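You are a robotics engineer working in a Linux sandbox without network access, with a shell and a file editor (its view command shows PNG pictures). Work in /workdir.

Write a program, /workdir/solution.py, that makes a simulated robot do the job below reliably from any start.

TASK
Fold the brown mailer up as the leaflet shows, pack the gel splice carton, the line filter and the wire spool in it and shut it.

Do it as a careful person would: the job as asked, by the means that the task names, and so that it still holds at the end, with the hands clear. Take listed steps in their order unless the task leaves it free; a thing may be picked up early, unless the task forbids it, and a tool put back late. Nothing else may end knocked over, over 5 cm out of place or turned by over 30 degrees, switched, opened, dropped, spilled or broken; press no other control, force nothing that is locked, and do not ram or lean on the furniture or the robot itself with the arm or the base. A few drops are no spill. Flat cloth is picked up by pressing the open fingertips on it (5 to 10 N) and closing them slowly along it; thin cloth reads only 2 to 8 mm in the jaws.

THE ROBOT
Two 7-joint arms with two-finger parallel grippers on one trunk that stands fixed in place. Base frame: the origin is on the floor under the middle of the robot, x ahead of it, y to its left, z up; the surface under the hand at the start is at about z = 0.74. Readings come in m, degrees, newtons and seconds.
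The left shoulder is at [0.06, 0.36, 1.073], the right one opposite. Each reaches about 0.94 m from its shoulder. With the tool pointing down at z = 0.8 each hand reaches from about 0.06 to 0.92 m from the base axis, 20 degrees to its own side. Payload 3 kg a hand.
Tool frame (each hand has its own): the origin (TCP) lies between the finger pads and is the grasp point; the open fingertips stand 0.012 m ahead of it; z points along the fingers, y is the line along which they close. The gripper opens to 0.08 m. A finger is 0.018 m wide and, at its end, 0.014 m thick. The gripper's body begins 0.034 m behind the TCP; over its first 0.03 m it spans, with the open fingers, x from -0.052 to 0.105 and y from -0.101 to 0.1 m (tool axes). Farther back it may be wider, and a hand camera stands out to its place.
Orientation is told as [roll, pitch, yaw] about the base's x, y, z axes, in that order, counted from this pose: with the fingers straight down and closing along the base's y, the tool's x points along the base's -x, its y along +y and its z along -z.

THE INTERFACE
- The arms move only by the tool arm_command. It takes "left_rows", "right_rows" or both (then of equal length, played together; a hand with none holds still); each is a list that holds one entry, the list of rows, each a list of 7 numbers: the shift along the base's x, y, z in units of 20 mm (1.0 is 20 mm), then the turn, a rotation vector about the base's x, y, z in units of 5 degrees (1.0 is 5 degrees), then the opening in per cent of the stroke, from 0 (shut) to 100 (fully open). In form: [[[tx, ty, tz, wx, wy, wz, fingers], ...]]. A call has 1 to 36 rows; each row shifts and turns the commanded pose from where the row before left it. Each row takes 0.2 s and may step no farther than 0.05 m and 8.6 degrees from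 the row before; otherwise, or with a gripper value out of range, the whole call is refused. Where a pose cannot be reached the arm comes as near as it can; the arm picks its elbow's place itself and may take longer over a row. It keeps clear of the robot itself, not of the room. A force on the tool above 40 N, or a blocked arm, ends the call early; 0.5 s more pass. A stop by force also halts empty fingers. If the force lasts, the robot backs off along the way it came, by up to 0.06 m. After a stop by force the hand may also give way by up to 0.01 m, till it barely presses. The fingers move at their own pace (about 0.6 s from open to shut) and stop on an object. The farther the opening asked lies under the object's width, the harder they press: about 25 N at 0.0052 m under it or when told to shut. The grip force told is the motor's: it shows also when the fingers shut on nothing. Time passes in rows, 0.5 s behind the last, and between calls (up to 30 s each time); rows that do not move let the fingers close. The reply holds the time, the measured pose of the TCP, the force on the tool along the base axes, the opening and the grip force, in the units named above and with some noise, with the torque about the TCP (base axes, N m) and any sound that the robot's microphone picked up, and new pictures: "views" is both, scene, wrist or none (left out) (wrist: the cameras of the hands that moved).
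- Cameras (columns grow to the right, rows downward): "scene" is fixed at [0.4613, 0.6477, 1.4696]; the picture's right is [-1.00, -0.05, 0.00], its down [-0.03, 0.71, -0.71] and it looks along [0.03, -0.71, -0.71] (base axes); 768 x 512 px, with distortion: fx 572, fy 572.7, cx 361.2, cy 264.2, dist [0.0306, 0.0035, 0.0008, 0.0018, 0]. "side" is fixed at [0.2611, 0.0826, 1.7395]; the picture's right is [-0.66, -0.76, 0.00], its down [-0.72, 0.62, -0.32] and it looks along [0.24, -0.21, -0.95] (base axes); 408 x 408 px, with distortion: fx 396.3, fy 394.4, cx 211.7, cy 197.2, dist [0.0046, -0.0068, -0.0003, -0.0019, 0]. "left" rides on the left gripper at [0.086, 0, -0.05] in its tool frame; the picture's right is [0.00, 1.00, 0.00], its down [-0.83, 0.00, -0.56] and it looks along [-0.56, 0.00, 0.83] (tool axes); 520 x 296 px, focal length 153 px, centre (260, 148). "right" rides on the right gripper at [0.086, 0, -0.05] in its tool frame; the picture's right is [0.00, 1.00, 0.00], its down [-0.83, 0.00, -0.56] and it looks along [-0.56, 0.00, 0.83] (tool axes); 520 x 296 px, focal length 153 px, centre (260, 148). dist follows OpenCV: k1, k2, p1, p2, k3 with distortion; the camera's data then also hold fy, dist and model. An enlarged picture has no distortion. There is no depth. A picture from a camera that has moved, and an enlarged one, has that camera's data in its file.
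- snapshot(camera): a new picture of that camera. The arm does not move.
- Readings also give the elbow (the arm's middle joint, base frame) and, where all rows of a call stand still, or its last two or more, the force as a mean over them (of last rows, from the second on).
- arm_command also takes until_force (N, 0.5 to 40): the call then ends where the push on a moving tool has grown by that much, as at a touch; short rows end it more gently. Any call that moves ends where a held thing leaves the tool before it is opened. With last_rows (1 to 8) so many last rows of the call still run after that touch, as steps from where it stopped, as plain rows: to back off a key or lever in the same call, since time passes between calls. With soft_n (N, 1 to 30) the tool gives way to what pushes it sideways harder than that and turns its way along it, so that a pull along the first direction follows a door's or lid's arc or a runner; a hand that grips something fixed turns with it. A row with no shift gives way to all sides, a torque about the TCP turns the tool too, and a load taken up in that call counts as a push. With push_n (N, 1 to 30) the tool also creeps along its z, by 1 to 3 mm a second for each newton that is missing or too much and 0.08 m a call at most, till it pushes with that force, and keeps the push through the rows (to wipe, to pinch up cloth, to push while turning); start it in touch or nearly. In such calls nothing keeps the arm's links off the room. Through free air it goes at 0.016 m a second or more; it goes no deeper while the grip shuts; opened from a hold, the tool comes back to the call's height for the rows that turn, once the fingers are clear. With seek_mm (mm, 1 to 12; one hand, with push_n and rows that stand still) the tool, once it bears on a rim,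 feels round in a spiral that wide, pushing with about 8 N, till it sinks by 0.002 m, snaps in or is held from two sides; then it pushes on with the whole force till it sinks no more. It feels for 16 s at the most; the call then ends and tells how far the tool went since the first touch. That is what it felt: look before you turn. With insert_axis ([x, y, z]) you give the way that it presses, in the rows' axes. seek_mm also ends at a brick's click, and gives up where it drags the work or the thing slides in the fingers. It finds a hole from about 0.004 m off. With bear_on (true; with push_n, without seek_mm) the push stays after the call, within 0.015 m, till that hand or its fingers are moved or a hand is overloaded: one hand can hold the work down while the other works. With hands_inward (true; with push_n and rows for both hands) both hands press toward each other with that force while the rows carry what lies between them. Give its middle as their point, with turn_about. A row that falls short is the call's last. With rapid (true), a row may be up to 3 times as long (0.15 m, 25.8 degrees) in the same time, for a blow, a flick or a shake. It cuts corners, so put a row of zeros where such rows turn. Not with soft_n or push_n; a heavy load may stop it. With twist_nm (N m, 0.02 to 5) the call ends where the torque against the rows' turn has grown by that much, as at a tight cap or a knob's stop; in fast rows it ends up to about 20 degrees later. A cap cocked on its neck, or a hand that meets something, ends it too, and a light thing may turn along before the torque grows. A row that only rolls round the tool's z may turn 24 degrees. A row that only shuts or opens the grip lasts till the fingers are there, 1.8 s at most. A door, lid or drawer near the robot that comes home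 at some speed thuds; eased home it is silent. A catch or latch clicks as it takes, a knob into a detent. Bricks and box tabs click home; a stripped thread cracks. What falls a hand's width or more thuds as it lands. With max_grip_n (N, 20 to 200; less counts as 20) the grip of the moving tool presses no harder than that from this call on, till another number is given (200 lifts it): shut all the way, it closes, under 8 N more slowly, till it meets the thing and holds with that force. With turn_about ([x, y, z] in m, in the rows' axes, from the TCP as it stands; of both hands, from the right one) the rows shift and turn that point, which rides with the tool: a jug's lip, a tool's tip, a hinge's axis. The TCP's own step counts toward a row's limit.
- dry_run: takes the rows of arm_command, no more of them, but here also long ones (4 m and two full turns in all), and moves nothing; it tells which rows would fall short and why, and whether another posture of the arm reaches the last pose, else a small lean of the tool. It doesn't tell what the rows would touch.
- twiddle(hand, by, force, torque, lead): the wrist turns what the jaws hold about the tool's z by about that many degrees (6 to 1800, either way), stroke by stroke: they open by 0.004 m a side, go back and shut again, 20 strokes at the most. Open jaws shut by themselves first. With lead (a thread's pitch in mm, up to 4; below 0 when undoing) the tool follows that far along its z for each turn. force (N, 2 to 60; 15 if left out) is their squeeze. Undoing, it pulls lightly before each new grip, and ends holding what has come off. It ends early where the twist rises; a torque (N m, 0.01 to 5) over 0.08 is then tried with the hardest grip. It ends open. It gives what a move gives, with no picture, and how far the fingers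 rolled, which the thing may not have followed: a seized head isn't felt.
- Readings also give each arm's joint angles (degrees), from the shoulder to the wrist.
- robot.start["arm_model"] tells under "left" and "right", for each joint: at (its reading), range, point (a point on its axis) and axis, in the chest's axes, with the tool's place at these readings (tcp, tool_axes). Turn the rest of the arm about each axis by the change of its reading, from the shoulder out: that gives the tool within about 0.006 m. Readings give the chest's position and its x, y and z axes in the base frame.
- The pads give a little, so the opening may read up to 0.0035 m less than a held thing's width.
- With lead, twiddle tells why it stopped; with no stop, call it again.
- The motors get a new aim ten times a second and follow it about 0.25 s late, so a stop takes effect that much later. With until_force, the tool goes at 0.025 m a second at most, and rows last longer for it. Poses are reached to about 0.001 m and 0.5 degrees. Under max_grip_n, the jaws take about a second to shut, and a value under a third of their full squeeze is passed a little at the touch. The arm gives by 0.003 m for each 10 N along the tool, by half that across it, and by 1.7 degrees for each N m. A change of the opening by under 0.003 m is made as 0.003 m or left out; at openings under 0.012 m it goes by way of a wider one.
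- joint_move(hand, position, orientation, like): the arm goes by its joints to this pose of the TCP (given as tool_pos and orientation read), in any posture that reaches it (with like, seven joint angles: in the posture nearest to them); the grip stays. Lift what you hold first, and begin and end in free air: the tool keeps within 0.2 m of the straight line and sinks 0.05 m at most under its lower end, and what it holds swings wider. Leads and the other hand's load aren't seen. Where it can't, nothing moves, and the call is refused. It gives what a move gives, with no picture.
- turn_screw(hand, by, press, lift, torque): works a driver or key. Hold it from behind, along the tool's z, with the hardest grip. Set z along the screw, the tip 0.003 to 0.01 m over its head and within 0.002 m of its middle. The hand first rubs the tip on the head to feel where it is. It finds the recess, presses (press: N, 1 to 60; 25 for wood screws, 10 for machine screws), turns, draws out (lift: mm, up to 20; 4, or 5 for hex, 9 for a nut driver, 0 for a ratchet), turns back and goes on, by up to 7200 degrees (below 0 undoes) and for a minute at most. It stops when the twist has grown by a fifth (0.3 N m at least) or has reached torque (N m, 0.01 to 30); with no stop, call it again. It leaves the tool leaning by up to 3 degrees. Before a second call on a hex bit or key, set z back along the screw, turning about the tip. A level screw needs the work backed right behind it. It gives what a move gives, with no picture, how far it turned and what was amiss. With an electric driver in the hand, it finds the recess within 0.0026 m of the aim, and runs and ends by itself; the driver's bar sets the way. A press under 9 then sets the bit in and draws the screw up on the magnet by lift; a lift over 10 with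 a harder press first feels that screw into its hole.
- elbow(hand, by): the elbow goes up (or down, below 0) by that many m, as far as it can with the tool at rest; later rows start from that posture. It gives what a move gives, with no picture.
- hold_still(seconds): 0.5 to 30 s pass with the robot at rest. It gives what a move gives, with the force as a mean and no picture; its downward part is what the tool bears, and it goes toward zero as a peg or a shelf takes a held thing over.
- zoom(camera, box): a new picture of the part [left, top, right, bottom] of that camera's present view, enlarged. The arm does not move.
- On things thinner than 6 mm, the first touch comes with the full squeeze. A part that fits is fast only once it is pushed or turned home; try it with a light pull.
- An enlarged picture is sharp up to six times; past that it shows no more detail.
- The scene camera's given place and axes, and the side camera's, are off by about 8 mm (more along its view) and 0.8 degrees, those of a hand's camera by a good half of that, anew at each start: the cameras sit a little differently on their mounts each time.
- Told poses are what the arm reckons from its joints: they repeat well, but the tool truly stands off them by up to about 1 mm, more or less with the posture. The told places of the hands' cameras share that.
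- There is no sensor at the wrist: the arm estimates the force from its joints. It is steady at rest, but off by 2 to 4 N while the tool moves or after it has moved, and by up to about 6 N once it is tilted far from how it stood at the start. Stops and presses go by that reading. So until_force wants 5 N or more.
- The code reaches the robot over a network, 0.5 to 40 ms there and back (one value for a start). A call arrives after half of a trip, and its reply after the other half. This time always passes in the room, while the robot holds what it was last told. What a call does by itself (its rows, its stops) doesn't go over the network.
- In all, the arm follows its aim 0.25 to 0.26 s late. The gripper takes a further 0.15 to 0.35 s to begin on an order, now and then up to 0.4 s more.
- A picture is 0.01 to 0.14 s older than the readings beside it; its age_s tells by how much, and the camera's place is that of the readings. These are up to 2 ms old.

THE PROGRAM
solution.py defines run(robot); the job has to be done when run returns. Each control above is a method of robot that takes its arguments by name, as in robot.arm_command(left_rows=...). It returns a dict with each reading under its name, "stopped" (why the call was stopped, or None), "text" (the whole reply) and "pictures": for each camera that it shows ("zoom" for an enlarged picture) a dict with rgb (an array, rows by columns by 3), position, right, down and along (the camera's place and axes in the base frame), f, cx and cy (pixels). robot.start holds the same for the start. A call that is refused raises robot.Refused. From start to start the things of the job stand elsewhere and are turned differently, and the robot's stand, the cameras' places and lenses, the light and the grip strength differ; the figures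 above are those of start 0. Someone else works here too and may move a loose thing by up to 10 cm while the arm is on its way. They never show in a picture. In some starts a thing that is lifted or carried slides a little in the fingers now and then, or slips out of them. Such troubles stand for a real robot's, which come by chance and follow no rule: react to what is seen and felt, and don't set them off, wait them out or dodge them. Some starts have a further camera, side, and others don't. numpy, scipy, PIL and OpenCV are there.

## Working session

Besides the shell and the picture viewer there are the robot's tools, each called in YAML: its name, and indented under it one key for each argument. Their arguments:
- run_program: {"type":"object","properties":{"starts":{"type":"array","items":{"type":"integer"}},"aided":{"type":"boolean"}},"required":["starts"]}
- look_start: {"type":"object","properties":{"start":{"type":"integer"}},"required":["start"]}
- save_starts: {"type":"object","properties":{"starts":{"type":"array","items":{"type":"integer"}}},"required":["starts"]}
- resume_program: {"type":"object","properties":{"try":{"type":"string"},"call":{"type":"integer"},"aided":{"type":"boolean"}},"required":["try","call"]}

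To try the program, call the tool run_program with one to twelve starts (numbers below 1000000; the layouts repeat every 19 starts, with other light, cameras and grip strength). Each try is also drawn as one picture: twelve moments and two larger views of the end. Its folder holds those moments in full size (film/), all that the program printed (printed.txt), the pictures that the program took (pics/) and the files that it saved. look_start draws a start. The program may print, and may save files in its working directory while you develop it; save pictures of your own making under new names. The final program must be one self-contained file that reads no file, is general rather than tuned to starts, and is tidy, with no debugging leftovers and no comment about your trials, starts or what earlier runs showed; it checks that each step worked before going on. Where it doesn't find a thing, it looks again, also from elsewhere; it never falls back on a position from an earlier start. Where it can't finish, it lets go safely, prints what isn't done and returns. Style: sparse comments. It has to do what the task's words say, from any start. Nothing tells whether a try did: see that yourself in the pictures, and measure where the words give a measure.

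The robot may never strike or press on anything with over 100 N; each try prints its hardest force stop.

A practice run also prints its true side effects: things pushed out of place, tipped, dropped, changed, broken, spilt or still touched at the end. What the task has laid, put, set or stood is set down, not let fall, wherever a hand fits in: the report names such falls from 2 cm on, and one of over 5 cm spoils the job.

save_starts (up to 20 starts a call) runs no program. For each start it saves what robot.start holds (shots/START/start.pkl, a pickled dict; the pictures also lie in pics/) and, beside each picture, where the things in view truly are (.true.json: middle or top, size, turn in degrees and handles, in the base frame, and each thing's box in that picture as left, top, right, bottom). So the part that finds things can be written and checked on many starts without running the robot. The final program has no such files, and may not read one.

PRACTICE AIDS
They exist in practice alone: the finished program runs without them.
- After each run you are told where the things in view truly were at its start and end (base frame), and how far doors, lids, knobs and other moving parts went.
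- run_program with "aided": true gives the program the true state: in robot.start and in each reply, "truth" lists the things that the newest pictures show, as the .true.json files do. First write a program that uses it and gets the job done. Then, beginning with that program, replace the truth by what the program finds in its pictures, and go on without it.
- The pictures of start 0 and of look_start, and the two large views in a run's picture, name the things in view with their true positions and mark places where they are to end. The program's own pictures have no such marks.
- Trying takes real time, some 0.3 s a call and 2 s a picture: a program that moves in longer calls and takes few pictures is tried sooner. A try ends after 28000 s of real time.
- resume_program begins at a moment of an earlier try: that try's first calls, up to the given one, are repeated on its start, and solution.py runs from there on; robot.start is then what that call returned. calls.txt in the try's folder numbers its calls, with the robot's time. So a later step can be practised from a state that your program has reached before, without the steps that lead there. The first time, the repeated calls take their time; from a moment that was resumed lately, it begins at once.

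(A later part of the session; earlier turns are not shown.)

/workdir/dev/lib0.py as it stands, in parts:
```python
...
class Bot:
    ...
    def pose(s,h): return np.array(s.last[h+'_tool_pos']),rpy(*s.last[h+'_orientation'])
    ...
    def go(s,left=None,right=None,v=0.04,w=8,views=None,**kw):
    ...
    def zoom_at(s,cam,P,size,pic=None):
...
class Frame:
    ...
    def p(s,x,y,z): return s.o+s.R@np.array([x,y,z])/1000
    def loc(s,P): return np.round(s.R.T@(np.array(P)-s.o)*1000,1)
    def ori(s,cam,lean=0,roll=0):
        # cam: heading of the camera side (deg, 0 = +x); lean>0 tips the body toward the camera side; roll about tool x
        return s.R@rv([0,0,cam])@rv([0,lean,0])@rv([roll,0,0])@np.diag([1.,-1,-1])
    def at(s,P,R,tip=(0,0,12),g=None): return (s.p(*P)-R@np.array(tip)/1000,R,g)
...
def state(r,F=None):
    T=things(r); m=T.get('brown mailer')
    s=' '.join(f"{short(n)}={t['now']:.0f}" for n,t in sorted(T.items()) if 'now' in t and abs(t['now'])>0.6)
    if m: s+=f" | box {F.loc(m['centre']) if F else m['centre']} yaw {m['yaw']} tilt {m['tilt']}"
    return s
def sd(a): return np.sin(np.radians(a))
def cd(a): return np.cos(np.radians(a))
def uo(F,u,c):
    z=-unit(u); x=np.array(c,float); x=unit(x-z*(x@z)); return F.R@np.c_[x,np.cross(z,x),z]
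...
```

View /workdir/start0/pics/000_scene.png

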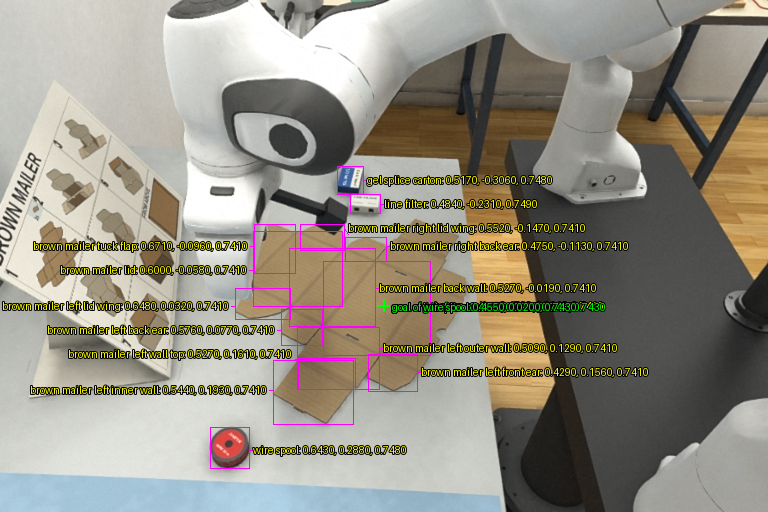

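```bash
cd /workdir; for f in e3 e4 e5; do echo "#### $f"; cat dev/$f.py; done; ls runs; for r in 004 005 006 007 008; do echo "## $r"; cut -c1-170 runs/${r}*/printed.txt | head -24; done
```

```text
#### e3
def run(robot):
    b=Bot(robot); T=things(robot.start); F=mailer_frame(T)
    RL=F.ori(89,24); RR=F.ori(-90,0)
    b.go(left=[F.at((-120,15,200),F.ori(180),g=0),F.at((0,15,100),RL),F.at((0,15,12),RL)],right=[F.at((35,-135,150),RR,g=0),F.at((35,-132,5),RR)])
    b.go(left=[(None,)]*8,push_n=25,bear_on=True); b.show('d')
    def arc(a,r,x=35,dz=0): return (x,-51.5-r*np.cos(np.radians(a)),dz+r*np.sin(np.radians(a)))
    def look(tag):
        b.zoom_at('scene',F.p(0,-60,30),0.3); print(tag,b.last['right_contact_force'],F.loc(b.pose('right')[0]),state(b.zl,F))
        return things(b.zl).get('front wall',{}).get('now',-1)
    def P(a,r,lean,dz=0): return F.at(arc(a,r,dz=dz),F.ori(-90,lean),tip=(-9,0,12))
    for lean,r,z in((0,64.5,-0.2),(0,63,-0.2),(-4,63,-0.2),(4,63,1),(-10,62,-0.2)):
        b.go(right=[P(0,70,lean,5),P(0,70,lean,z),P(0,68,lean,z),P(0,66,lean,z),P(0,r,lean,z),(None,)]); print((lean,r,z),b.last['right_contact_force'],F.loc(b.pose('right')[0]))
        b.go(right=[P(a,r,lean,z) for a in (1,2,4,6,9,12,15,20)])
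        if look('20')>10: break
        b.go(right=[P(15,75,lean)])
    else: return
    b.go(right=[P(a,r,a-20) for a in (25,30,35,40)]); look('40')
    b.go(right=[P(a,r,20) for a,r in ((38,67),(34,66),(30,60),(40,58),(45,58))]); look('45')
    b.go(right=[P(a,58,20) for a in (35,25,15,10)]); look('rel')
    for top in (70,90,110):
        b.go(right=[P(a,58,min(a,60)) for a in range(20,top+1,10)]); look(top)
        b.go(right=[P(a,58,min(a,60)) for a in range(top,19,-10)]); look('rel')
#### e4
def run(robot):
    b=Bot(robot); T=things(robot.start); F=mailer_frame(T)
    def frc(): return np.round(F.R.T@np.array(b.last['right_contact_force']),1)
    def look(tag):
        b.zoom_at('right',b.pose('right')[0],0.12); t=things(b.zl); a=t.get('front wall',{}).get('now',-1); print(tag,frc(),F.loc(b.pose('right')[0]),b.last['right_width'],a,state(b.zl,F)); return a
    RL=F.ori(180,24)
    b.go(left=[F.at((-120,-5,200),F.ori(180),g=0),F.at((-70,-5,100),RL),F.at((-70,-5,12),RL),F.at((-70,-5,6),RL)])
    b.go(left=[(None,)]*8,push_n=30,bear_on=True); b.show('d')
    def arc(a,r,x=60,dz=0): return (x,-51.5-r*np.cos(np.radians(a)),dz+r*np.sin(np.radians(a)))
    def P(a,r,lean,roll,dz=0,g=100): return F.at(arc(a,r,dz=dz),F.ori(0,lean,roll),tip=(8.5*(lean>0),40,11.6),g=g)
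    b.go(right=[F.at((100,-80,150),F.ori(0),g=100)])
    for lean,roll in((20,4),(0,4)):
        b.go(right=[P(0,68,lean,roll,20),P(0,68,lean,roll,5)]); b.go(right=[P(0,68,lean,roll,-3)],v=0.001,until_force=5)
        z=F.loc(b.pose('right')[0]-P(0,68,lean,roll,0)[0]+F.o)[2]; print('table',z,frc()); z+=0.3
        r=68
        while r>58 and frc()[1]>-9:
            r-=1.5; b.go(right=[P(0,r,lean,roll,z)]); print('   ',r,frc(),F.loc(b.pose('right')[0]))
        for a in (2,4,8,14):
            b.go(right=[P(a,r,lean,roll,z)],v=0.003); a=look(a)
        if a>8: return
        b.go(right=[P(14,75,lean,roll,z)])
#### e5
def run(robot):
    b=Bot(robot); T=things(robot.start); F=mailer_frame(T)
    def frc(): return np.round(F.R.T@np.array(b.last['right_contact_force']),1)
    def look(tag):
        b.zoom_at('right',b.pose('right')[0],0.14); t=things(b.zl); a=t.get('front wall',{}).get('now',-1); print(tag,frc(),F.loc(b.pose('right')[0]),b.last['right_width'],b.last['right_grasp_force'],a,state(b.zl,F)); return a
    b.go(left=[F.at((-300,-5,300),F.ori(90+180),g=0)],right=[F.at((30,-80,150),F.ori(0),g=100)])
    X=35
    def P(w,roll,z,y=-26.5): return F.at((X,y,z),F.ori(0,0,-roll),tip=(0,-w/2-12,12),g=w/0.8)
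    b.go(right=[P(80,-1.2,20),P(80,-1.2,6)]); b.go(right=[P(80,-1.2,0)],v=0.001,until_force=5); look('touch')
    b.go(right=[P(80,-1.0,-4)],v=0.001); look('press')
    b.go(right=[P(76.5,-1.0,-4)]); look('77')
    for roll,w in((1,76.5),(4,76.5),(8,73),(12,73),(18,70),(24,70),(30,67),(36,64)):
        b.go(right=[P(w,roll,-4)],w=1); look((roll,w))
    b.go(right=[P(80,36,-4)]); b.go(right=[P(80,36,-4)]); look('open')
    b.go(right=[P(80,36,5,-40),P(80,36,40,-80),P(80,20,80,-80)]); look('away')
    robot.hold_still(seconds=10); look('later')
002_start1
003_start1
004_start4
005_start4
006_start4
007_start4
008_start4
009_start4
010_start4
011_start4
012_start4
013_start7
014_start4
015_start4
016_start4
017_start4
018_start4
019_start4
020_start4
021_start4
022_start4
023_start4
024_start4
025_start4
026_start4
027_start4
## 004
truth in motion reply ['brown mailer', 'gel splice carton', 'inside', 'line filter', 'wire spool', 'back wall', 'right back ear', 'left back ear', 'front wall', 'right ou
a t 3.4 | l [0.4504, 0.3498, 1.0994] [0.0, 0.1, 0.1] F[-0.5, -0.2, -1.2] w0.0801 | r [0.5004, 0.0108, 1.0004] [0.0, 34.0, -0.1] F[-0.2, -2.6, 1.3] w0.0801
truth in zoom ['brown mailer', 'gel splice carton', 'inside', 'line filter', 'wire spool', 'back wall', 'right back ear', 'left back ear', 'front wall', 'right outer wall
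b t 6.5 | l [0.4505, 0.1598, 0.9306] [-0.1, -0.2, -90.4] F[0.0, -1.6, 0.6] w0.0801 | r [0.45, -0.1001, 0.9001] [-0.2, 0.1, 0.2] F[-1.2, 0.0, 0.4] w0.0801
c t 8.4 | l [0.4498, 0.1996, 0.9498] [-0.3, -49.8, -89.6] F[-0.4, -1.4, -0.5] w0.0801 | r [0.4501, -0.1002, 0.9001] [-0.2, 0.1, 0.2] F[-0.6, 0.1, 0.8] w0.0801
d t 10.7 | r [0.4495, -0.0993, 0.8991] [0.0, -0.4, -0.3] F[-0.1, -0.1, -0.6] w0.0801
d t 12.2 | r [0.4498, -0.0998, 0.9005] [0.2, 0.3, 0.2] F[-0.9, 0.2, 0.4] w0.0
d t 16.0 | r [0.4497, -0.0997, 0.9] [0.0, -0.2, 89.8] F[0.2, -1.0, -0.7] w0.0
d t 17.5 | r [0.4503, -0.1008, 0.9005] [-0.2, 0.2, 90.1] F[-1.6, 0.1, -0.2] w0.0801
## 005
a t 5.9 | l [0.5138, 0.0122, 0.767] [0.0, -22.1, -179.6] F[0.2, -1.0, 0.8] w0.0 | r [0.3306, -0.0327, 0.7617] [0.0, 0.0, 1.3] F[-0.8, -1.4, 0.8] w0.0
STOP stopped in row 1 (left hand): the force on the tool changed by as much as was asked; the commanded pose now lies on the row's line, as far along as the tool got
b t 7.2 | l [0.5138, 0.0135, 0.7574] [0.0, -22.1, -179.5] F[0.0, -0.9, 0.6] w0.0
[-0.1 49.8 17.4]
STOP stopped in row 1 (right hand): the force on the tool changed by as much as was asked; the commanded pose now lies on the row's line, as far along as the tool got
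c t 8.5 | l [0.5137, 0.0133, 0.7574] [0.0, -22.1, -179.5] F[-0.4, -1.2, 0.5] w0.0 | r [0.3303, -0.0323, 0.7526] [0.0, 0.1, 1.2] F[-0.2, -0.1, 2.1] w0.0
[  40.5 -134.9   12.6]
d t 10.0 | l [0.5136, 0.0133, 0.7571] [0.0, -21.8, -179.5] F[0.0, 1.1, 13.0] w0.0 | r [0.3302, -0.0322, 0.7526] [0.0, 0.0, 1.3] F[0.0, 0.3, 1.3] w0.0
e t 10.7 | l [0.5136, 0.0133, 0.7571] [0.0, -21.8, -179.5] F[0.1, 1.1, 13.0] w0.0 | r [0.3301, -0.0322, 0.7527] [0.0, 0.0, 1.8] F[-0.2, 0.0, 1.6] w0.0
f t 12.0 | l [0.5137, 0.0133, 0.7571] [0.0, -21.8, -179.5] F[0.2, 1.0, 13.1] w0.0 | r [0.3388, -0.0313, 0.7524] [0.0, 0.1, 1.8] F[-5.0, -0.7, 4.3] w0.0
touch t 12.0 | r [0.3388, -0.0313, 0.7524] [0.0, 0.1, 1.8] F[-5.0, -0.7, 4.3] w0.0
     | box [ 1. -0.  2.] yaw -88.0 tilt 0
15 t 13.8 | r [0.3405, -0.0316, 0.7689] [-0.1, 0.1, 1.5] F[-6.5, -0.6, -1.0] w0.0
    BW=5 FW=2 | box [1. 1. 6.] yaw -88.0 tilt 5
30 t 14.9 | r [0.3462, -0.0321, 0.7854] [-0.3, 0.3, 1.7] F[-14.7, -5.3, -0.4] w0.0
    BW=9 FW=6 LOW=1 ROW=1 | box [1.1 5.  9. ] yaw -88.0 tilt 9
45 t 16.1 | r [0.3625, -0.03, 0.7979] [0.3, 0.0, 1.8] F[-9.9, -3.6, 2.2] w0.0
    BW=4 FW=28 LOW=1 ROW=1 | box [-0.6 13.   6. ] yaw -87.0 tilt 5
## 006
d t 6.5 | l [0.4684, 0.0583, 0.7571] [0.2, -21.9, -88.6] F[-3.5, 3.4, 15.6] w0.0 | r [0.3254, -0.0374, 0.753] [-0.2, 0.1, 91.4] F[-0.7, 0.3, 0.1] w0.0
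f t 7.8 | l [0.4685, 0.0582, 0.7571] [0.2, -21.9, -88.6] F[-2.8, 2.6, 14.8] w0.0 | r [0.3347, -0.0364, 0.7529] [-0.2, 0.1, 91.5] F[-3.8, 0.9, 0.9] w0.0
touch [-3.8, 0.9, 0.9] [  44.7 -130.6   12.9]  | box [ 1. -0.  1.] yaw -88.0 tilt 0
   !! right hand out of reach, approached as far as the arm can: row 8 (row 8: the arm would meet the other arm; short by 0.004 m and 0.0 degrees)
30 [0.1, -0.3, -0.7] [  45.6 -124.8   37.8]  | box [1. 1. 1.] yaw -88.0 tilt 0
   !! right hand out of reach, approached as far as the arm can: row 4 (row 4: the arm would meet the other arm; short by 0.008 m and 0.0 degrees)
45 [-2.2, -1.1, 0.7] [  45.3 -125.4   28.5]  | box [1. 1. 1.] yaw -88.0 tilt 0
STOP stopped in row 4 (right hand): the force on the tool passed its limit 
rel [0.0, -0.6, 0.8] [  45.4 -137.    12.6]  | box [1. 1. 1.] yaw -88.0 tilt 0
   !! right hand out of reach, approached as far as the arm can: row 1 (row 1: the arm would meet the other arm; short by 0.006 m and 0.0 degrees)
70 [-0.6, -0.8, -0.4] [  45.4 -123.4   28.5]  | box [1. 1. 1.] yaw -88.0 tilt 0
rel [-0.5, -0.5, 1.2] [  45.4 -160.2  -16.3]  | box [1. 1. 1.] yaw -88.0 tilt 0
   !! right hand out of reach, approached as far as the arm can: row 7 (row 7: the arm would meet the other arm; short by 0.01 m and 0.0 degrees)
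90 [-1.4, -1.4, -0.1] [  45.6 -122.6   28.7]  | box [1. 1. 1.] yaw -88.0 tilt 0
rel [0.0, -0.3, 1.2] [  46.4 -180.4  -19.3]  | box [1.1 2.  1. ] yaw -88.0 tilt 0
   !! right hand out of reach, approached as far as the arm can: row 9 (row 9: the arm would meet the other arm; short by 0.01 m and 0.0 degrees)
110 [-1.4, -2.0, -0.4] [  45.6 -123.3   28.3]  | box [2.1 1.9 1. ] yaw -88.0 tilt 0
rel [0.2, 0.1, 1.5] [  46.2 -200.6  -16.5]  | box [2.1 1.9 1. ] yaw -88.0 tilt 0
## 007
d t 8.1 | l [0.4814, 0.0117, 0.7571] [0.1, -23.4, -179.4] F[1.6, 1.9, 21.3] w0.0 | r [0.3294, -0.0267, 0.7532] [0.0, -0.1, 1.5] F[0.0, 0.1, 0.1] w0.0
f t 9.4 | l [0.4814, 0.0117, 0.7571] [0.1, -23.4, -179.4] F[1.7, 1.9, 21.1] w0.0 | r [0.3381, -0.0263, 0.7536] [0.0, -0.1, 1.5] F[-4.5, -0.1, 0.1] w0.0
20 [-0.5, 0.0, -0.3] [  35.1 -122.1   35.4]  | box [0. 0. 1.] yaw -88.0 tilt 0
40 [-0.4, 0.7, -0.1] [  35.2 -113.6   51.7]  | box [0. 0. 1.] yaw -88.0 tilt 0
45 [-1.4, 1.5, -1.3] [  35.4 -105.7   51.6]  | box [0. 0. 1.] yaw -88.0 tilt 0
rel [-0.8, 0.7, 1.7] [  35.1 -121.7   20.7]  | box [0. 0. 1.] yaw -88.0 tilt 0
70 [-1.8, 1.9, -1.2] [ 35.  -86.9  55.3]  | box [0. 0. 1.] yaw -88.0 tilt 0
rel [0.1, 0.8, 0.4] [  34.9 -118.9   30.2]  | box [0. 0. 1.] yaw -88.0 tilt 0
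90 [-1.2, 0.1, 0.4] [ 35.  -67.4  58.3]  | box [0. 0. 1.] yaw -88.0 tilt 0
rel [-0.9, 0.5, 0.6] [  34.3 -119.4   30.6]  | box [0. 0. 1.] yaw -88.0 tilt 0
110 [-3.2, 1.7, 0.9] [ 35.  -47.3  54.5]  | box [0. 0. 1.] yaw -88.0 tilt 0
rel [-0.6, 0.2, 1.7] [  35.  -119.    30.3]  | box [0. 0. 1.] yaw -88.0 tilt 0
## 008
d t 8.1 | l [0.4812, 0.0118, 0.757] [0.1, -23.4, -179.3] F[1.5, 3.8, 26.5] w0.0 | r [0.332, -0.0268, 0.7568] [0.0, -0.1, 1.8] F[-1.0, -0.3, 1.2] w0.0
(0, 64.5, -0.2) [-5.1, -1.8, 4.0] [  35.1 -127.    12.3]
20 [-1.3, 0.3, 0.2] [  35.5 -121.6   33.9]  | box [0. 0. 1.] yaw -88.0 tilt 0
STOP stopped in row 4 (right hand): the force on the tool passed its limit 
(0, 63, -0.2) [-1.0, -0.4, 0.7] [  35.4 -131.5   13. ]
20 [-0.3, -0.6, -1.3] [  35.  -119.2   32.6] FW=1 | box [0.1 3.  1. ] yaw -88.0 tilt 0
(-4, 63, -0.2) [-4.4, -1.2, 3.1] [  34.4 -123.3   13.1]
20 [-0.1, -0.6, -0.3] [  34.7 -118.4   33.3] FW=1 | box [0.1 4.  1. ] yaw -88.0 tilt 0
STOP stopped in row 5 (right hand): the force on the tool passed its limit 
(4, 63, 1) [0.1, 0.2, 0.8] [  35.  -130.9   12.6]
20 [-0.7, -0.2, -1.6] [  34.8 -120.6   33.9] FW=1 | box [0.1 4.  1. ] yaw -88.0 tilt 0
   !! right hand out of reach, approached as far as the arm can: row 2 (row 2: the arm would meet the other arm; short by 0.003 m and 4.0 degrees)
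(-10, 62, -0.2) [-0.2, -1.3, 1.9] [  35.1 -129.3   20.8]
   !! right hand out of reach, approached as far as the arm can: row 1 (row 1: the arm would meet the other arm; short by 0.011 m and 4.0 degrees)
20 [-0.6, -1.2, 1.2] [  34.9 -129.4   21. ] FW=1 | box [1.1 4.  1. ] yaw -88.0 tilt 0
   !! right hand out of reach, approached as far as the arm can: row 1 (row 1: the arm would meet the other arm; short by 0.012 m and 4.0 degrees)
```

```bash
cd /workdir; cat dev/e2.py; for r in 009 010 011 012 013 014 015; do echo "## $r"; cut -c1-150 runs/${r}*/printed.txt | head -16; done
```

```text
def run(robot):
    b=Bot(robot); T=things(robot.start); F=mailer_frame(T)
    RL=F.ori(89,22); RR=F.ori(-90,0)
    b.go(left=[F.at((-120,45,200),F.ori(180),g=0),F.at((0,45,100),RL),F.at((0,45,15),RL)],right=[F.at((40,-135,150),RR,g=0),F.at((40,-135,10),RR)])
    b.show('a')
    b.go(left=[F.at((0,45,-5),RL)],until_force=8); b.show('b',['left']); print(F.loc(b.pose('left')[0]))
    b.go(right=[F.at((40,-135,-5),RR)],until_force=5); b.show('c'); print(F.loc(b.pose('right')[0]))
    b.go(left=[(None,)]*5,push_n=12,bear_on=True); b.show('d')
    b.go(right=[F.at((40,-135,0.5),RR)]); b.show('e')
    b.go(right=[F.at((40,-125.5,0.5),RR)],v=0.003); b.show('f')
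    def arc(a,r): return (40,-51.5-r*np.cos(np.radians(a)),1.5+r*np.sin(np.radians(a)))
    def look(tag):
        b.zoom_at('scene',F.p(0,-60,30),0.35); b.show(tag,['right']); print('   ',state(b.zl,F))
    look('touch')
    b.go(right=[F.at(arc(a,64.7),RR,tip=(-9,0,12)) for a in (0,3,6,9,12,15)]); look('15')
    b.go(right=[F.at(arc(a,64.7),RR,tip=(-9,0,12)) for a in (20,25,30)]); look('30')
    b.go(right=[F.at(arc(a,62),RR,tip=(-9,0,12)) for a in (35,40,45)]); look('45')
## 009
d t 6.3 | l [0.4576, 0.0833, 0.7571] [0.3, -23.7, -88.3] F[-3.1, 5.6, 25.1] w0.0 | r [0.5546, -0.3752, 1.0224] [0.1, -0.1, 0.0] F[-1.0, -0.9, 0.2] w0.
down [-8.6, -4.0, 22.1] [ 56.  -79.9  19.1] 0.079 0.0 0.1  | box [1. 1. 1.] yaw -88.0 tilt 0
in [-15.3, -5.7, 25.4] [ 56.3 -79.   19.3] 0.0781 0.1 0.1  | box [1. 1. 1.] yaw -88.0 tilt 0
1 [-14.0, -4.8, 23.2] [ 56.3 -78.6  19.4] 0.0781 0.1 0.1  | box [1. 1. 1.] yaw -88.0 tilt 0
2 [-12.9, -4.5, 20.6] [ 56.1 -78.4  19.3] 0.0783 0.1 0.1  | box [1.1 2.  1. ] yaw -88.0 tilt 0
4 [-11.9, -4.5, 15.7] [ 56.3 -77.8  19.7] 0.0785 0.1 0.1  | box [1.1 2.  1. ] yaw -88.0 tilt 0
8 [-3.8, -4.4, 3.7] [ 56.1 -75.6  20.8] 0.0796 0.1 0.1  | box [1.1 2.  1. ] yaw -88.0 tilt 0
14 [-0.4, -0.7, -2.0] [ 56.  -73.7  26.7] 0.0801 0.0 0.1  | box [1.1 2.  1. ] yaw -88.0 tilt 0
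down [-8.4, -7.3, 23.9] [ 60.7 -79.7  17.2] 0.0788 0.0 0.1  | box [1.1 3.  1. ] yaw -88.0 tilt 0
in [-15.6, -6.5, 27.6] [ 60.8 -78.6  17.2] 0.0779 0.0 0.1  | box [1.1 3.  1. ] yaw -87.0 tilt 0
1 [-14.0, -6.8, 24.2] [ 61.  -77.7  17.3] 0.0781 0.1 0.1  | box [1.1 4.  1. ] yaw -87.0 tilt 0
2 [-13.1, -6.3, 22.0] [ 61.  -77.6  17.4] 0.0783 0.1 0.1  | box [1.1 4.  1. ] yaw -87.0 tilt 0
4 [-11.2, -5.1, 17.1] [ 61.  -77.5  17.7] 0.0785 0.0 0.1  | box [1.1 4.  1. ] yaw -87.0 tilt 0
8 [-7.2, -1.8, 6.2] [ 61.2 -77.3  19.1] 0.0792 0.0 0.1  | box [1.1 4.  1. ] yaw -87.0 tilt 0
14 [-1.8, -0.4, 0.4] [ 61.2 -74.1  24.2] 0.0801 0.1 0.1  | box [1.1 4.  1. ] yaw -87.0 tilt 0
## 010
d t 6.3 | l [0.4577, 0.0833, 0.7571] [0.5, -23.7, -88.6] F[-3.8, 5.8, 24.9] w0.0 | r [0.5546, -0.3751, 1.0224] [0.1, -0.1, 0.0] F[-0.4, -0.7, 0.0] w0.
down [-1.7, 0.1, 0.0] [ 57.3 -81.4  18.3] 0.0801 0.1 0.0  | box [2.  0.9 1. ] yaw -88.0 tilt 0
in [-2.6, -2.3, 2.1] [ 57.7 -78.4  18. ] 0.0801 0.1 0.0  | box [2.  0.9 1. ] yaw -88.0 tilt 0
1 [-2.9, -1.1, -0.9] [ 57.3 -77.5  18.4] 0.0801 0.1 0.0  | box [2.  0.9 1. ] yaw -88.0 tilt 0
2 [-0.2, -0.7, -2.0] [ 57.5 -77.7  19.7] 0.0801 0.1 0.0  | box [2.  0.9 1. ] yaw -88.0 tilt 0
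4 [-0.9, -0.5, -1.8] [ 58.2 -76.5  22. ] 0.0801 0.1 0.1  | box [2.  0.9 1. ] yaw -88.0 tilt 0
8 [-0.1, -0.9, -1.7] [ 57.8 -77.2  26.6] 0.0801 0.1 0.1  | box [2.  0.9 1. ] yaw -88.0 tilt 0
14 [-2.4, -0.4, -2.0] [ 57.6 -75.7  33.3] 0.0801 0.0 0.1  | box [2.  0.9 1. ] yaw -88.0 tilt 0
down [0.1, -0.5, 1.7] [ 61.3 -82.1  16.2] 0.0801 0.1 0.1  | box [2.  0.9 1. ] yaw -88.0 tilt 0
in [-0.2, -0.2, -0.2] [ 60.9 -77.6  16.5] 0.0801 0.0 0.1  | box [2.  0.9 1. ] yaw -88.0 tilt 0
1 [-0.1, -0.2, -0.2] [ 61.  -77.6  16.4] 0.0801 0.1 0.1  | box [2.  0.9 1. ] yaw -88.0 tilt 0
2 [-1.2, -0.2, -0.3] [ 61.  -77.7  18.4] 0.0801 0.2 0.2  | box [2.1 1.9 1. ] yaw -88.0 tilt 0
4 [-1.0, -0.9, -0.9] [ 60.7 -77.1  20.5] 0.0801 0.0 0.2  | box [2.1 1.9 1. ] yaw -88.0 tilt 0
8 [-1.4, -1.0, -1.9] [ 61.2 -76.4  25.1] 0.0801 0.0 0.2  | box [2.1 1.9 1. ] yaw -88.0 tilt 0
14 [-0.3, 0.1, -0.2] [ 60.9 -75.5  31.1] 0.0801 0.2 0.2  | box [2.1 1.9 1. ] yaw -88.0 tilt 0
## 011
d t 6.5 | l [0.4579, 0.0859, 0.7571] [0.3, -23.6, -88.3] F[-5.4, 7.0, 29.0] w0.0 | r [0.5545, -0.3752, 1.0225] [0.1, -0.1, 0.0] F[-1.0, -0.3, 0.5] w0.
STOP stopped in row 7 (right hand): the force on the tool changed by as muc
table 1.3 [ 0.5 -1.  -0.5]
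    66.5 [ 0.8 -2.1  0.6] [ 57.3 -77.9  18.3]
    65.0 [ 1.7 -2.7  1.6] [ 57.2 -77.8  18.1]
    63.5 [ 2.5 -6.   2. ] [ 56.9 -77.1  18. ]
    62.0 [ 3.5 -7.2  1.4] [ 57.2 -76.6  18.2]
    60.5 [ 3.5 -6.6  0.4] [ 58.2 -75.2  18. ]
    59.0 [ 3.6 -8.6  2.1] [ 57.9 -74.4  17.8]
    57.5 [ 5.8 -9.4  1.6] [ 58.3 -73.5  17.7]
2 [ 4.7 -8.2 -1.3] [ 58.7 -72.8  19.1] 0.0801 1.1 FW=1 | box [1.1 4.  1. ] yaw -87.0 tilt 0
4 [ 1.5 -1.7 -1.2] [ 57.3 -69.   21.8] 0.0801 0.9 FW=1 | box [2.2 5.9 1. ] yaw -86.0 tilt 0
8 [ 1.1 -1.4 -0.8] [ 56.8 -68.7  26.1] 0.0801 0.9 FW=1 | box [2.2 5.9 1. ] yaw -86.0 tilt 0
14 [ 0.6 -1.2 -0.4] [ 57.4 -67.5  31.2] 0.0801 0.9 FW=1 | box [2.2 5.9 1. ] yaw -86.0 tilt 0
STOP stopped in row 6 (right hand): the force on the tool changed by as muc
table 1.6 [ 0.1 -0.8  0.8]
## 012
STOP stopped in row 4 (right hand): the force on the tool changed by as muc
touch [-0.3 -0.8  3. ] [ 30.2 -79.4  14.2] 0.0801 0.1 0.0  | box [0. 0. 1.] yaw -88.0 tilt 0
press [ 2.5 -1.6 13.6] [ 30.1 -79.   13.8] 0.0799 0.1 0.0  | box [0. 0. 1.] yaw -88.0 tilt 0
77 [ 4.2 -5.3 15.3] [ 29.7 -78.8  13.8] 0.0785 6.0 0.0  | box [-1.  0.  1.] yaw -88.0 tilt 0
74 [ 2.9 -6.6 13.5] [ 29.2 -77.5  14.1] 0.0748 4.9 0.2  | box [-0.9  3.   1. ] yaw -88.0 tilt 0
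STOP stopped in row 2 (right hand): the force on the tool passed its limit 
(1, 74) [ 0.1 -1.6  0.1] [ 29.7 -77.   14.4] 0.0737 0.1 0.2  | box [-0.9  5.   2. ] yaw -88.0 tilt 0
(4, 74) [ 2.3 -3.3 11.4] [ 28.6 -74.7  17.4] 0.073 0.1 0.2  | box [-1.8  6.1  1. ] yaw -88.0 tilt 0
(8, 74) [ 5.2 -3.3 11.9] [ 28.6 -73.5  20.6] 0.073 0.1 0.2  | box [-1.8  6.1  1. ] yaw -88.0 tilt 0
(12, 71) [ 2.4 -2.7 11.5] [ 28.5 -70.8  23.2] 0.0693 0.1 0.2  | box [-1.9  5.1  1. ] yaw -88.0 tilt 0
(18, 71) [ 2.8 -6.  14.4] [ 28.8 -68.2  27.8] 0.0691 0.1 0.2  | box [-1.9  5.1  1. ] yaw -88.0 tilt 0
(24, 68) [ 3.2 -5.2 14.3] [ 28.2 -64.3  31.8] 0.0669 0.1 0.2  | box [-1.9  5.1  1. ] yaw -88.0 tilt 0
(30, 68) [ 3.1 -4.3 14.3] [ 28.8 -61.   35.3] 0.0667 0.1 0.2  | box [-1.9  5.1  1. ] yaw -88.0 tilt 0
(36, 65) [ 1.7 -3.7 16.8] [ 28.4 -56.2  37.9] 0.0634 0.0 0.2  | box [-1.9  5.1  1. ] yaw -88.0 tilt 0
open [ 3.3 -3.5 17.6] [ 28.4 -61.9  42.2] 0.0783 0.1 0.3  | box [-1.9  5.1  1. ] yaw -88.0 tilt 0
away [3.  0.3 0. ] [  30.1 -125.3  108.6] 0.0801 0.2 0.3  | box [-1.  1.  2.] yaw -88.0 tilt 0
## 013
STOP stopped in row 5 (right hand): the force on the tool changed by as muc
touch [1.  1.1 1. ] [ 35.4 -78.5  15.9] 0.08 0.0 -0.0  | box [0. 0. 2.] yaw -83.0 tilt 0
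press [ 5.3 -1.8 17.1] [ 34.9 -78.   14.7] 0.08 0.0 -0.2  | box [0. 0. 2.] yaw -83.0 tilt 0
77 [ 3.4 -6.3 17.8] [ 34.5 -77.8  14.7] 0.0763 0.4 -0.0  | box [-0.9  1.1  2. ] yaw -83.0 tilt 0
(1, 76.5) [ 1.1 -4.1 11.7] [ 34.  -76.5  14.8] 0.0754 0.1 0.0  | box [-0.9  1.1  1. ] yaw -83.0 tilt 0
(4, 76.5) [-1.3 -3.  11.4] [ 34.2 -74.9  16.8] 0.0757 0.0 0.0  | box [-0.7  2.1  1. ] yaw -83.0 tilt 0
(8, 73) [ 0.2 -3.8 11.2] [ 34.2 -72.6  19.7] 0.0719 0.2 0.1  | box [-0.9  1.1  1. ] yaw -83.0 tilt 0
(12, 73) [ 1.1 -2.7 10.6] [ 34.1 -71.   23.1] 0.0719 0.0 0.1  | box [-0.7  2.1  1. ] yaw -83.0 tilt 0
(18, 70) [ 0.3 -3.3 12.4] [ 34.2 -67.1  27.4] 0.0696 0.1 0.1  | box [-0.7  2.1  1. ] yaw -83.0 tilt 0
(24, 70) [-1.5 -2.3 12.9] [ 34.  -63.2  31.6] 0.0696 0.0 0.1  | box [-0.6  3.1  1. ] yaw -83.0 tilt 0
(30, 67) [ 1.3 -2.4 14.2] [ 34.1 -58.4  35. ] 0.065 0.0 0.1  | box [-0.7  2.1  1. ] yaw -83.0 tilt 0
(36, 64) [ 1.3 -5.6 16.5] [ 34.2 -54.3  37.8] 0.0644 0.1 0.1  | box [-0.7  2.1  1. ] yaw -83.0 tilt 0
open [-0.2 -2.5 14.4] [ 34.4 -59.9  41.9] 0.078 0.0 0.4  | box [-0.7  2.1  1. ] yaw -83.0 tilt 0
away [-0.3  1.8 -0.7] [  35.7 -124.3  109.7] 0.08 0.0 0.4  | box [0. 0. 2.] yaw -83.0 tilt 0
later [-0.3  1.8 -0.7] [  35.7 -124.3  109.7] 0.08 0.0 0.4  | box [0. 0. 2.] yaw -83.0 tilt 0
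## 014
d t 8.1 | l [0.4884, 0.012, 0.7573] [0.0, -23.8, -179.5] F[-0.3, -0.9, 10.4] w0.0238 | r [0.2634, 0.0068, 0.9024] [-0.1, 0.0, 1.5] F[-1.2, -0.5, 0.2] 
[ 0.7  4.4 11.5] [ 0.7 -8.2 17.3]
dragged [ 0.5 -1.1  0.2] [  -0.5 -200.7  162.3]  | box [  0.2 -29.    1. ] yaw -89.0 tilt 0
   !! right hand out of reach, approached as far as the arm can: row 6 (row 6: the arm would meet the robot's body; short by 0.011 m and 3.0 degrees)
   !! right hand out of reach, approached as far as the arm can: row 1 (row 1: the arm would meet the robot's body; short by 0.025 m and 2.0 degrees)
20 [-0.9 -1.4  0.9] [  27.7 -165.3   30.6]  | box [-0. -1.  1.] yaw -89.0 tilt 0
   !! right hand out of reach, approached as far as the arm can: row 1 (row 1: the arm would meet the robot's body; short by 0.018 m and 1.0 degrees)
rel [-1.6 -2.3  1. ] [  27.8 -161.    29.7]  | box [-0. -1.  1.] yaw -89.0 tilt 0
   !! right hand out of reach, approached as far as the arm can: row 1 (row 1: the arm would meet the robot's body; short by 0.023 m and 2.0 degrees)
45 [-1.6 -2.3  1.1] [  27.9 -161.1   29.8]  | box [-0. -1.  1.] yaw -89.0 tilt 0
STOP stopped in row 7 (right hand): the force on the tool passed its limit 
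rel [-2.9 -2.5  2.1] [  29.6 -127.1   10.6] FW=-1 RFE=1 | box [1. 1. 2.] yaw -88.0 tilt 0
   !! right hand out of reach, approached as far as the arm can: row 8 (row 8: the arm would meet the robot's body; short by 0.004 m and 5.0 degrees)
70 [-2.3 -1.4  0.6] [ 29.4 -98.4  46.5] FW=-1 RFE=1 | box [1.1 4.  2. ] yaw -88.0 tilt 0
   !! right hand out of reach, approached as far as the arm can: row 1 (row 1: the arm would meet the robot's body; short by 0.013 m and 5.0 degrees)
rel [-2.1 -1.4  0.7] [ 29.3 -98.4  46.5] FW=-1 RFE=1 | box [1.1 4.  2. ] yaw -88.0 tilt 0
## 015
d t 8.1 | l [0.4884, 0.012, 0.7573] [0.0, -23.8, -179.5] F[-0.3, -0.9, 10.4] w0.0238 | r [0.2634, 0.0068, 0.9024] [-0.1, 0.0, 1.5] F[-1.2, -0.5, 0.2] 
[ 0.5  4.  12.3] [ 1.   2.6 17.3]
dragged [ 0.4 -1.2  0.2] [  -0.5 -200.7  162.3]  | box [  0.4 -20.    1. ] yaw -89.0 tilt 0
20 [ 0.5 -8.8 -1.5] [  30.  -122.9   27. ] FW=24 | box [0. 0. 1.] yaw -89.0 tilt 0
rel [-1.7 -5.8  1.4] [  29.6 -125.    10. ] FW=12 | box [0. 0. 1.] yaw -89.0 tilt 0
45 [ 0.3 -3.2 -2.4] [  29.8 -107.9   44.2] FW=45 | box [0. 0. 1.] yaw -89.0 tilt 0
rel [-0.8 -1.1  2.1] [  29.6 -123.5    9.7] FW=20 | box [0. 0. 1.] yaw -88.0 tilt 0
70 [-1.5 -4.4 -1.4] [ 30.1 -87.4  55.4] FW=71 | box [0. 0. 1.] yaw -88.0 tilt 0
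rel [-1.6 -0.6  0.6] [  30.2 -124.     9.6] FW=33 | box [0. 0. 1.] yaw -88.0 tilt 0
90 [-2.9 -4.4  0.3] [ 29.6 -67.4  58.7] FW=91 | box [0. 0. 1.] yaw -88.0 tilt 0
rel [-0.5 -0.4  1.8] [  29.6 -123.4   10. ] FW=44 | box [0. 0. 1.] yaw -88.0 tilt 0
110 [-2.5 -4.9  1.5] [ 29.3 -47.5  55.6] FW=111 | box [0. 0. 1.] yaw -88.0 tilt 0
rel [-1.8 -0.7  1.4] [  29.3 -123.8   10.1] FW=55 | box [0. 0. 1.] yaw -88.0 tilt 0
later [-1.8 -0.7  1.4] [  29.3 -123.8   10.1] FW=55 | box [-0. -1.  1.] yaw -88.0 tilt 0
```

View /workdir/out/a.png

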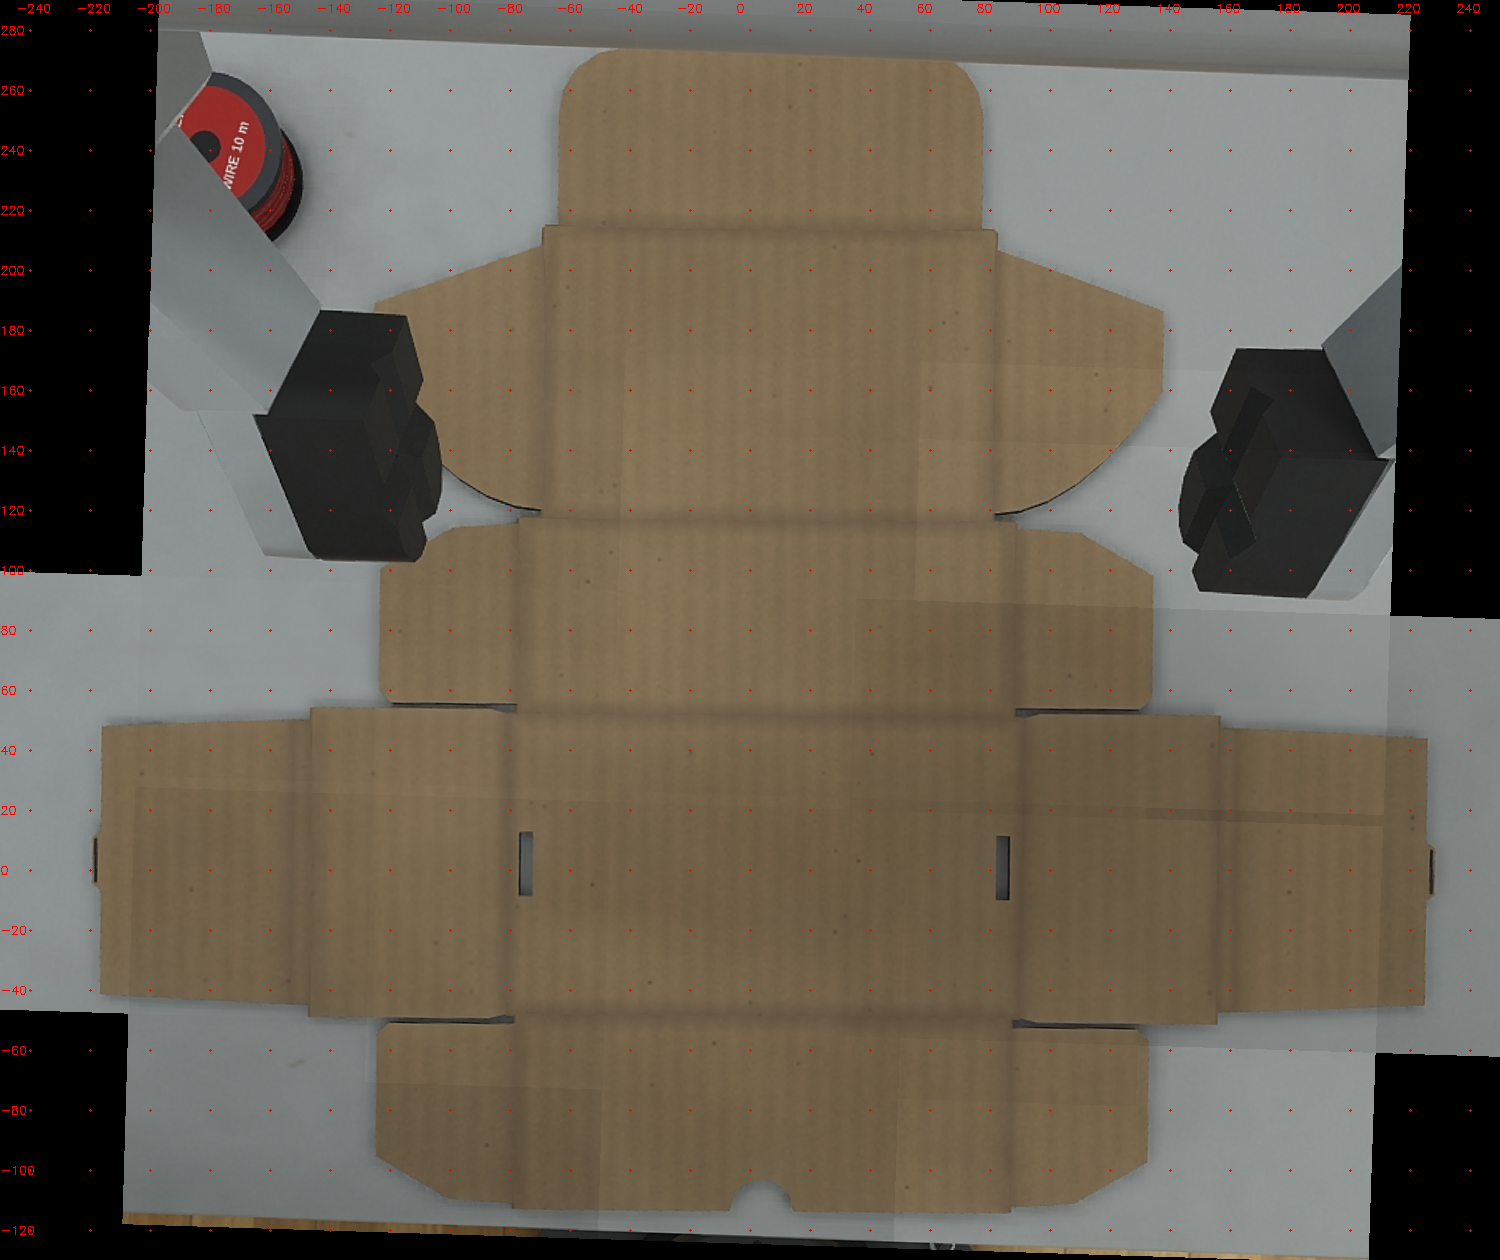

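```bash
cd /workdir; cat runs/018*/calls.txt | cut -c1-110 | head -30; head -5 runs/018*/printed.txt | cut -c1-200
cat > dev/e13.py <<'E'
def main(robot):
    b=Bot(robot); F=Frame([0.4435,0.011],-88.4); b.g['left']=0
    def frc(h='right'): return np.round(F.R.T@np.array(b.last[h+'_contact_force']),1)
    def look(tag,h='right',P=(40,-10,40)):
        b.zoom_at('scene',F.p(*P),0.45); print(tag,frc(h),F.loc(b.pose(h)[0]),b.last[h+'_width'],state(b.zl,F))
    def fw(a,r,x,lean,g):
        d=np.array([0,-cd(a),sd(a)]); u=d*cd(lean)+np.array([-1,0,0])*sd(lean)
        return (F.p(*(np.array([x,-51.5,1.5])+r*d)),uo(F,u,(-1,0,0)),g)
    robot.hold_still(seconds=5)
    b.go(left=[fw(a,60,-40,0,0) for a in list(range(124,70,-6))]); b.go(left=[(None,None,40)]*3); look('rel','left')
    b.go(left=[fw(75,160,-40,0,40),F.at((-150,0,160),F.ori(180),g=100),F.at((-190,0,30),F.ori(180)),F.at((-190,0,5),F.ori(180))])
    b.go(left=[(None,)]*8,push_n=25,bear_on=True); look('hold','left')
    def P(a,r=52):
        d=np.array([0,-cd(a),sd(a)]); n=np.array([0,sd(a),cd(a)])
        return F.at(np.array([30,-51.5,1.5])+r*d+2*n,F.ori(-90,0),tip=(9,0,12),g=0)
    b.go(right=[F.at((30,-20,150),F.ori(-90,0),g=0),F.at((30,-20,50),F.ori(-90,0))])
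    for a in (55,35,15,2):
        b.go(right=[P(x) for x in list(range(80,a,-10))+[a]]); robot.hold_still(seconds=3); look(a)
        b.go(right=[P(x) for x in list(range(a,95,10))]); look('  rest')
E
cat dev/lib0.py dev/e13.py > solution.py
```

```text
1 5.9 s arm_command
2 8.1 s arm_command
3 9.8 s arm_command
4 9.8 s zoom
5 11.1 s arm_command
6 15.5 s arm_command
7 16.4 s arm_command
8 16.4 s zoom
9 17.6 s arm_command
10 17.6 s zoom
11 19.3 s arm_command
12 19.3 s zoom
13 21.2 s arm_command
14 21.3 s zoom
15 23.6 s arm_command
16 23.6 s zoom
17 26.1 s arm_command
18 26.1 s zoom
19 28.9 s arm_command
20 28.9 s zoom
21 31.8 s arm_command
22 31.8 s zoom
23 34.9 s arm_command
24 35.0 s zoom
25 38.3 s arm_command
26 38.3 s zoom
27 58.8 s hold_still
28 58.8 s zoom
29 61.6 s arm_command
30 65.8 s arm_command
pinched [ 2.1  1.8 10.3] [-40.5 -88.1  45.5] 0.0029 FW=54 | box [-0.1 -4.5  2. ] yaw -88.0 tilt 0
over [ 2.5 -3.2 11.6] [-39.8 -17.6  41.8] 0.0029 FW=132 | box [-0.1 -2.5  1. ] yaw -88.0 tilt 0
rel [ 1.7 -0.2  0.1] [-39.8 -76.4  52.5] 0.0317 FW=67 | box [-0.1 -4.5  2. ] yaw -88.0 tilt 0
held [ 1.1 -1.7  3.8] [-51.1 -64.3  48.8] 0.0026 FW=82 | box [-0.2 -5.5  1. ] yaw -88.0 tilt 0
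ear165 [2.3 1.1 0.6] [ 58.8 -32.5  56.3] 0.0 FW=82 RFE=155 | box [-1.1 -4.5  1. ] yaw -88.0 tilt 0
```

```bash
cd /workdir; grep -n "zoom" runs/018*/calls.txt | tail -8; tail -22 runs/018*/calls.txt | tr '\n' ';'
```

```text
28:28 58.8 s zoom
33:33 67.5 s zoom
36:36 70.8 s zoom
40:40 75.3 s zoom
45:45 80.6 s zoom
49:49 88.8 s zoom
52:52 89.5 s zoom
55:55 91.9 s zoom
34 70.7 s arm_command;35 70.8 s snapshot;36 70.8 s zoom;37 73.3 s arm_command;38 75.2 s arm_command;39 75.3 s snapshot;40 75.3 s zoom;41 78.0 s arm_command;42 79.5 s arm_command;43 80.5 s arm_command;44 80.5 s snapshot;45 80.6 s zoom;46 84.1 s arm_command;47 88.7 s arm_command;48 88.7 s snapshot;49 88.8 s zoom;50 89.5 s arm_command;51 89.5 s snapshot;52 89.5 s zoom;53 91.8 s arm_command;54 91.9 s snapshot;55 91.9 s zoom;
```

resume_program:
  try: "018_start4"
  call: 36
  aided: true

```text
start 4: the program ran to its end; ended at 84 s after 6 calls; force stops 1, the hardest at 40 N; side effects: mailer left inner is still touched; picture: runs/028_start4/film.png
truly, at the start (base frame, m): brown mailer middle [0.464, 0.012, 0.741], turned -88.0 degrees; gel splice carton middle [0.421, -0.313, 0.748], turned -17.0 degrees; brown mailer inside top [0.468, 0.012, 0.743], turned -88.0 degrees; line filter middle [0.62, -0.296, 0.749], turned -141.0 degrees; wire spool middle [0.692, 0.205, 0.748], turned -13.0 degrees; brown mailer left lid wing middle [0.629, 0.118, 0.741], turned to 0.0 degrees (shut 90.0, open 0.0); brown mailer left back ear middle [0.544, 0.122, 0.741], turned to 0.0 degrees (shut 90.0, open 0.0); brown mailer right inner wall middle [0.469, -0.183, 0.741], turned to -0.0 degrees (shut 90.0, open 0.0); brown mailer left inner wall middle [0.458, 0.207, 0.741], turned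 to -0.0 degrees (shut 90.0, open 0.0); brown mailer left wall top middle [0.459, 0.171, 0.741], turned to -0.0 degrees (shut 90.0, open 0.0); brown mailer lid middle [0.632, 0.017, 0.741], turned to -0.0 degrees (shut 90.0, open 0.0); leaflet middle [0.918, 0.078, 0.873], turned -87.0 degrees; brown mailer left outer wall middle [0.46, 0.134, 0.741], turned to -0.0 degrees (shut 90.0, open 0.0); brown mailer tuck flap middle [0.712, 0.019, 0.741], turned to -0.0 degrees (shut 90.0, open 0.0); brown mailer right wall top middle [0.468, -0.147, 0.741], turned to -0.0 degrees (shut 90.0, open 0.0); splice tray middle [0.685, 0.475, 0.745], turned -1.0 degrees
truly, at the end (base frame, m): brown mailer middle [0.443, 0.011, 0.742], turned -88.0 degrees; gel splice carton middle [0.421, -0.313, 0.748], turned -17.0 degrees; brown mailer inside top [0.447, 0.011, 0.743], turned -88.0 degrees; line filter middle [0.62, -0.296, 0.749], turned -141.0 degrees; wire spool middle [0.692, 0.205, 0.748], turned -13.0 degrees; brown mailer left inner wall middle [0.437, 0.206, 0.741], turned to 0.5 degrees (shut 90.0, open 0.0); brown mailer left wall top middle [0.438, 0.17, 0.742], turned to -0.5 degrees (shut 90.0, open 0.0); brown mailer left outer wall middle [0.439, 0.133, 0.742], turned to -0.0 degrees (shut 90.0, open 0.0); brown mailer left front ear middle [0.38, 0.117, 0.773], turned to -0.0 degrees (shut 90.0, open 0.0); brown mailer left back ear middle [0.523, 0.121, 0.742], turned to 0.0 degrees (shut 90.0, open 0.0); brown mailer left lid wing middle [0.607, 0.118, 0.742], turned to 0.0 degrees (shut 90.0, open 0.0); brown mailer right inner wall middle [0.449, -0.183, 0.742], turned to -0.0 degrees (shut 90.0, open 0.0); brown mailer right front ear middle [0.386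, -0.098, 0.772], turned to 0.0 degrees (shut 90.0, open 0.0); brown mailer front wall middle [0.383, 0.009, 0.774], turned to 75.1 degrees (shut 90.0, open 0.0); brown mailer back wall middle [0.528, 0.014, 0.742], turned to -0.1 degrees (shut 90.0, open 0.0); brown mailer right wall top middle [0.447, -0.147, 0.742], turned to 0.0 degrees (shut 90.0, open 0.0)
truly, parts that move: brown mailer left lid wing turns from 90 (shut) to 0 (open) degrees: 0 at the start, 0 to 0 on the way, 0 at the end; brown mailer left back ear turns from 90 (shut) to 0 (open) degrees: 0 at the start, 0 to 0 on the way, 0 at the end; brown mailer right inner wall turns from 90 (shut) to 0 (open) degrees: -0 at the start, -0 to -0 on the way, -0 at the end; brown mailer left inner wall turns from 90 (shut) to 0 (open) degrees: -0 at the start, -0 to 0.5 on the way, 0.5 at the end; brown mailer left wall top turns from 90 (shut) to 0 (open) degrees: -0 at the start, -0.5 to -0 on the way, -0.5 at the end; brown mailer lid turns from 90 (shut) to 0 (open) degrees: -0 at the start, -0 to -0 on the way, 0 at the end; brown mailer left outer wall turns from 90 (shut) to 0 (open) degrees: -0 at the start, -0 to 0.2 on the way, -0 at the end; brown mailer tuck flap turns from 90 (shut) to 0 (open) degrees: -0 at the start, -0 to -0 on the way, -0 at the end
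rel [ 2.2 -0.2 -0.3] [-40.3 -66.5  54.9] 0.0317 FW=75 | box [-0.  -0.5  2. ] yaw -88.0 tilt 0
STOP stopped in row 12 (left hand): the force on the tool passed its limit 
ABORT
```

```bash
cd /workdir; sed -i 's/F.at((-190,0,30),F.ori(180)),F.at((-190,0,5),F.ori(180))\])/F.at((-190,0,30),F.ori(180)),F.at((-190,0,11),F.ori(180))])/' dev/e13.py; cat dev/lib0.py dev/e13.py > solution.py
```

```text
(no output)
```

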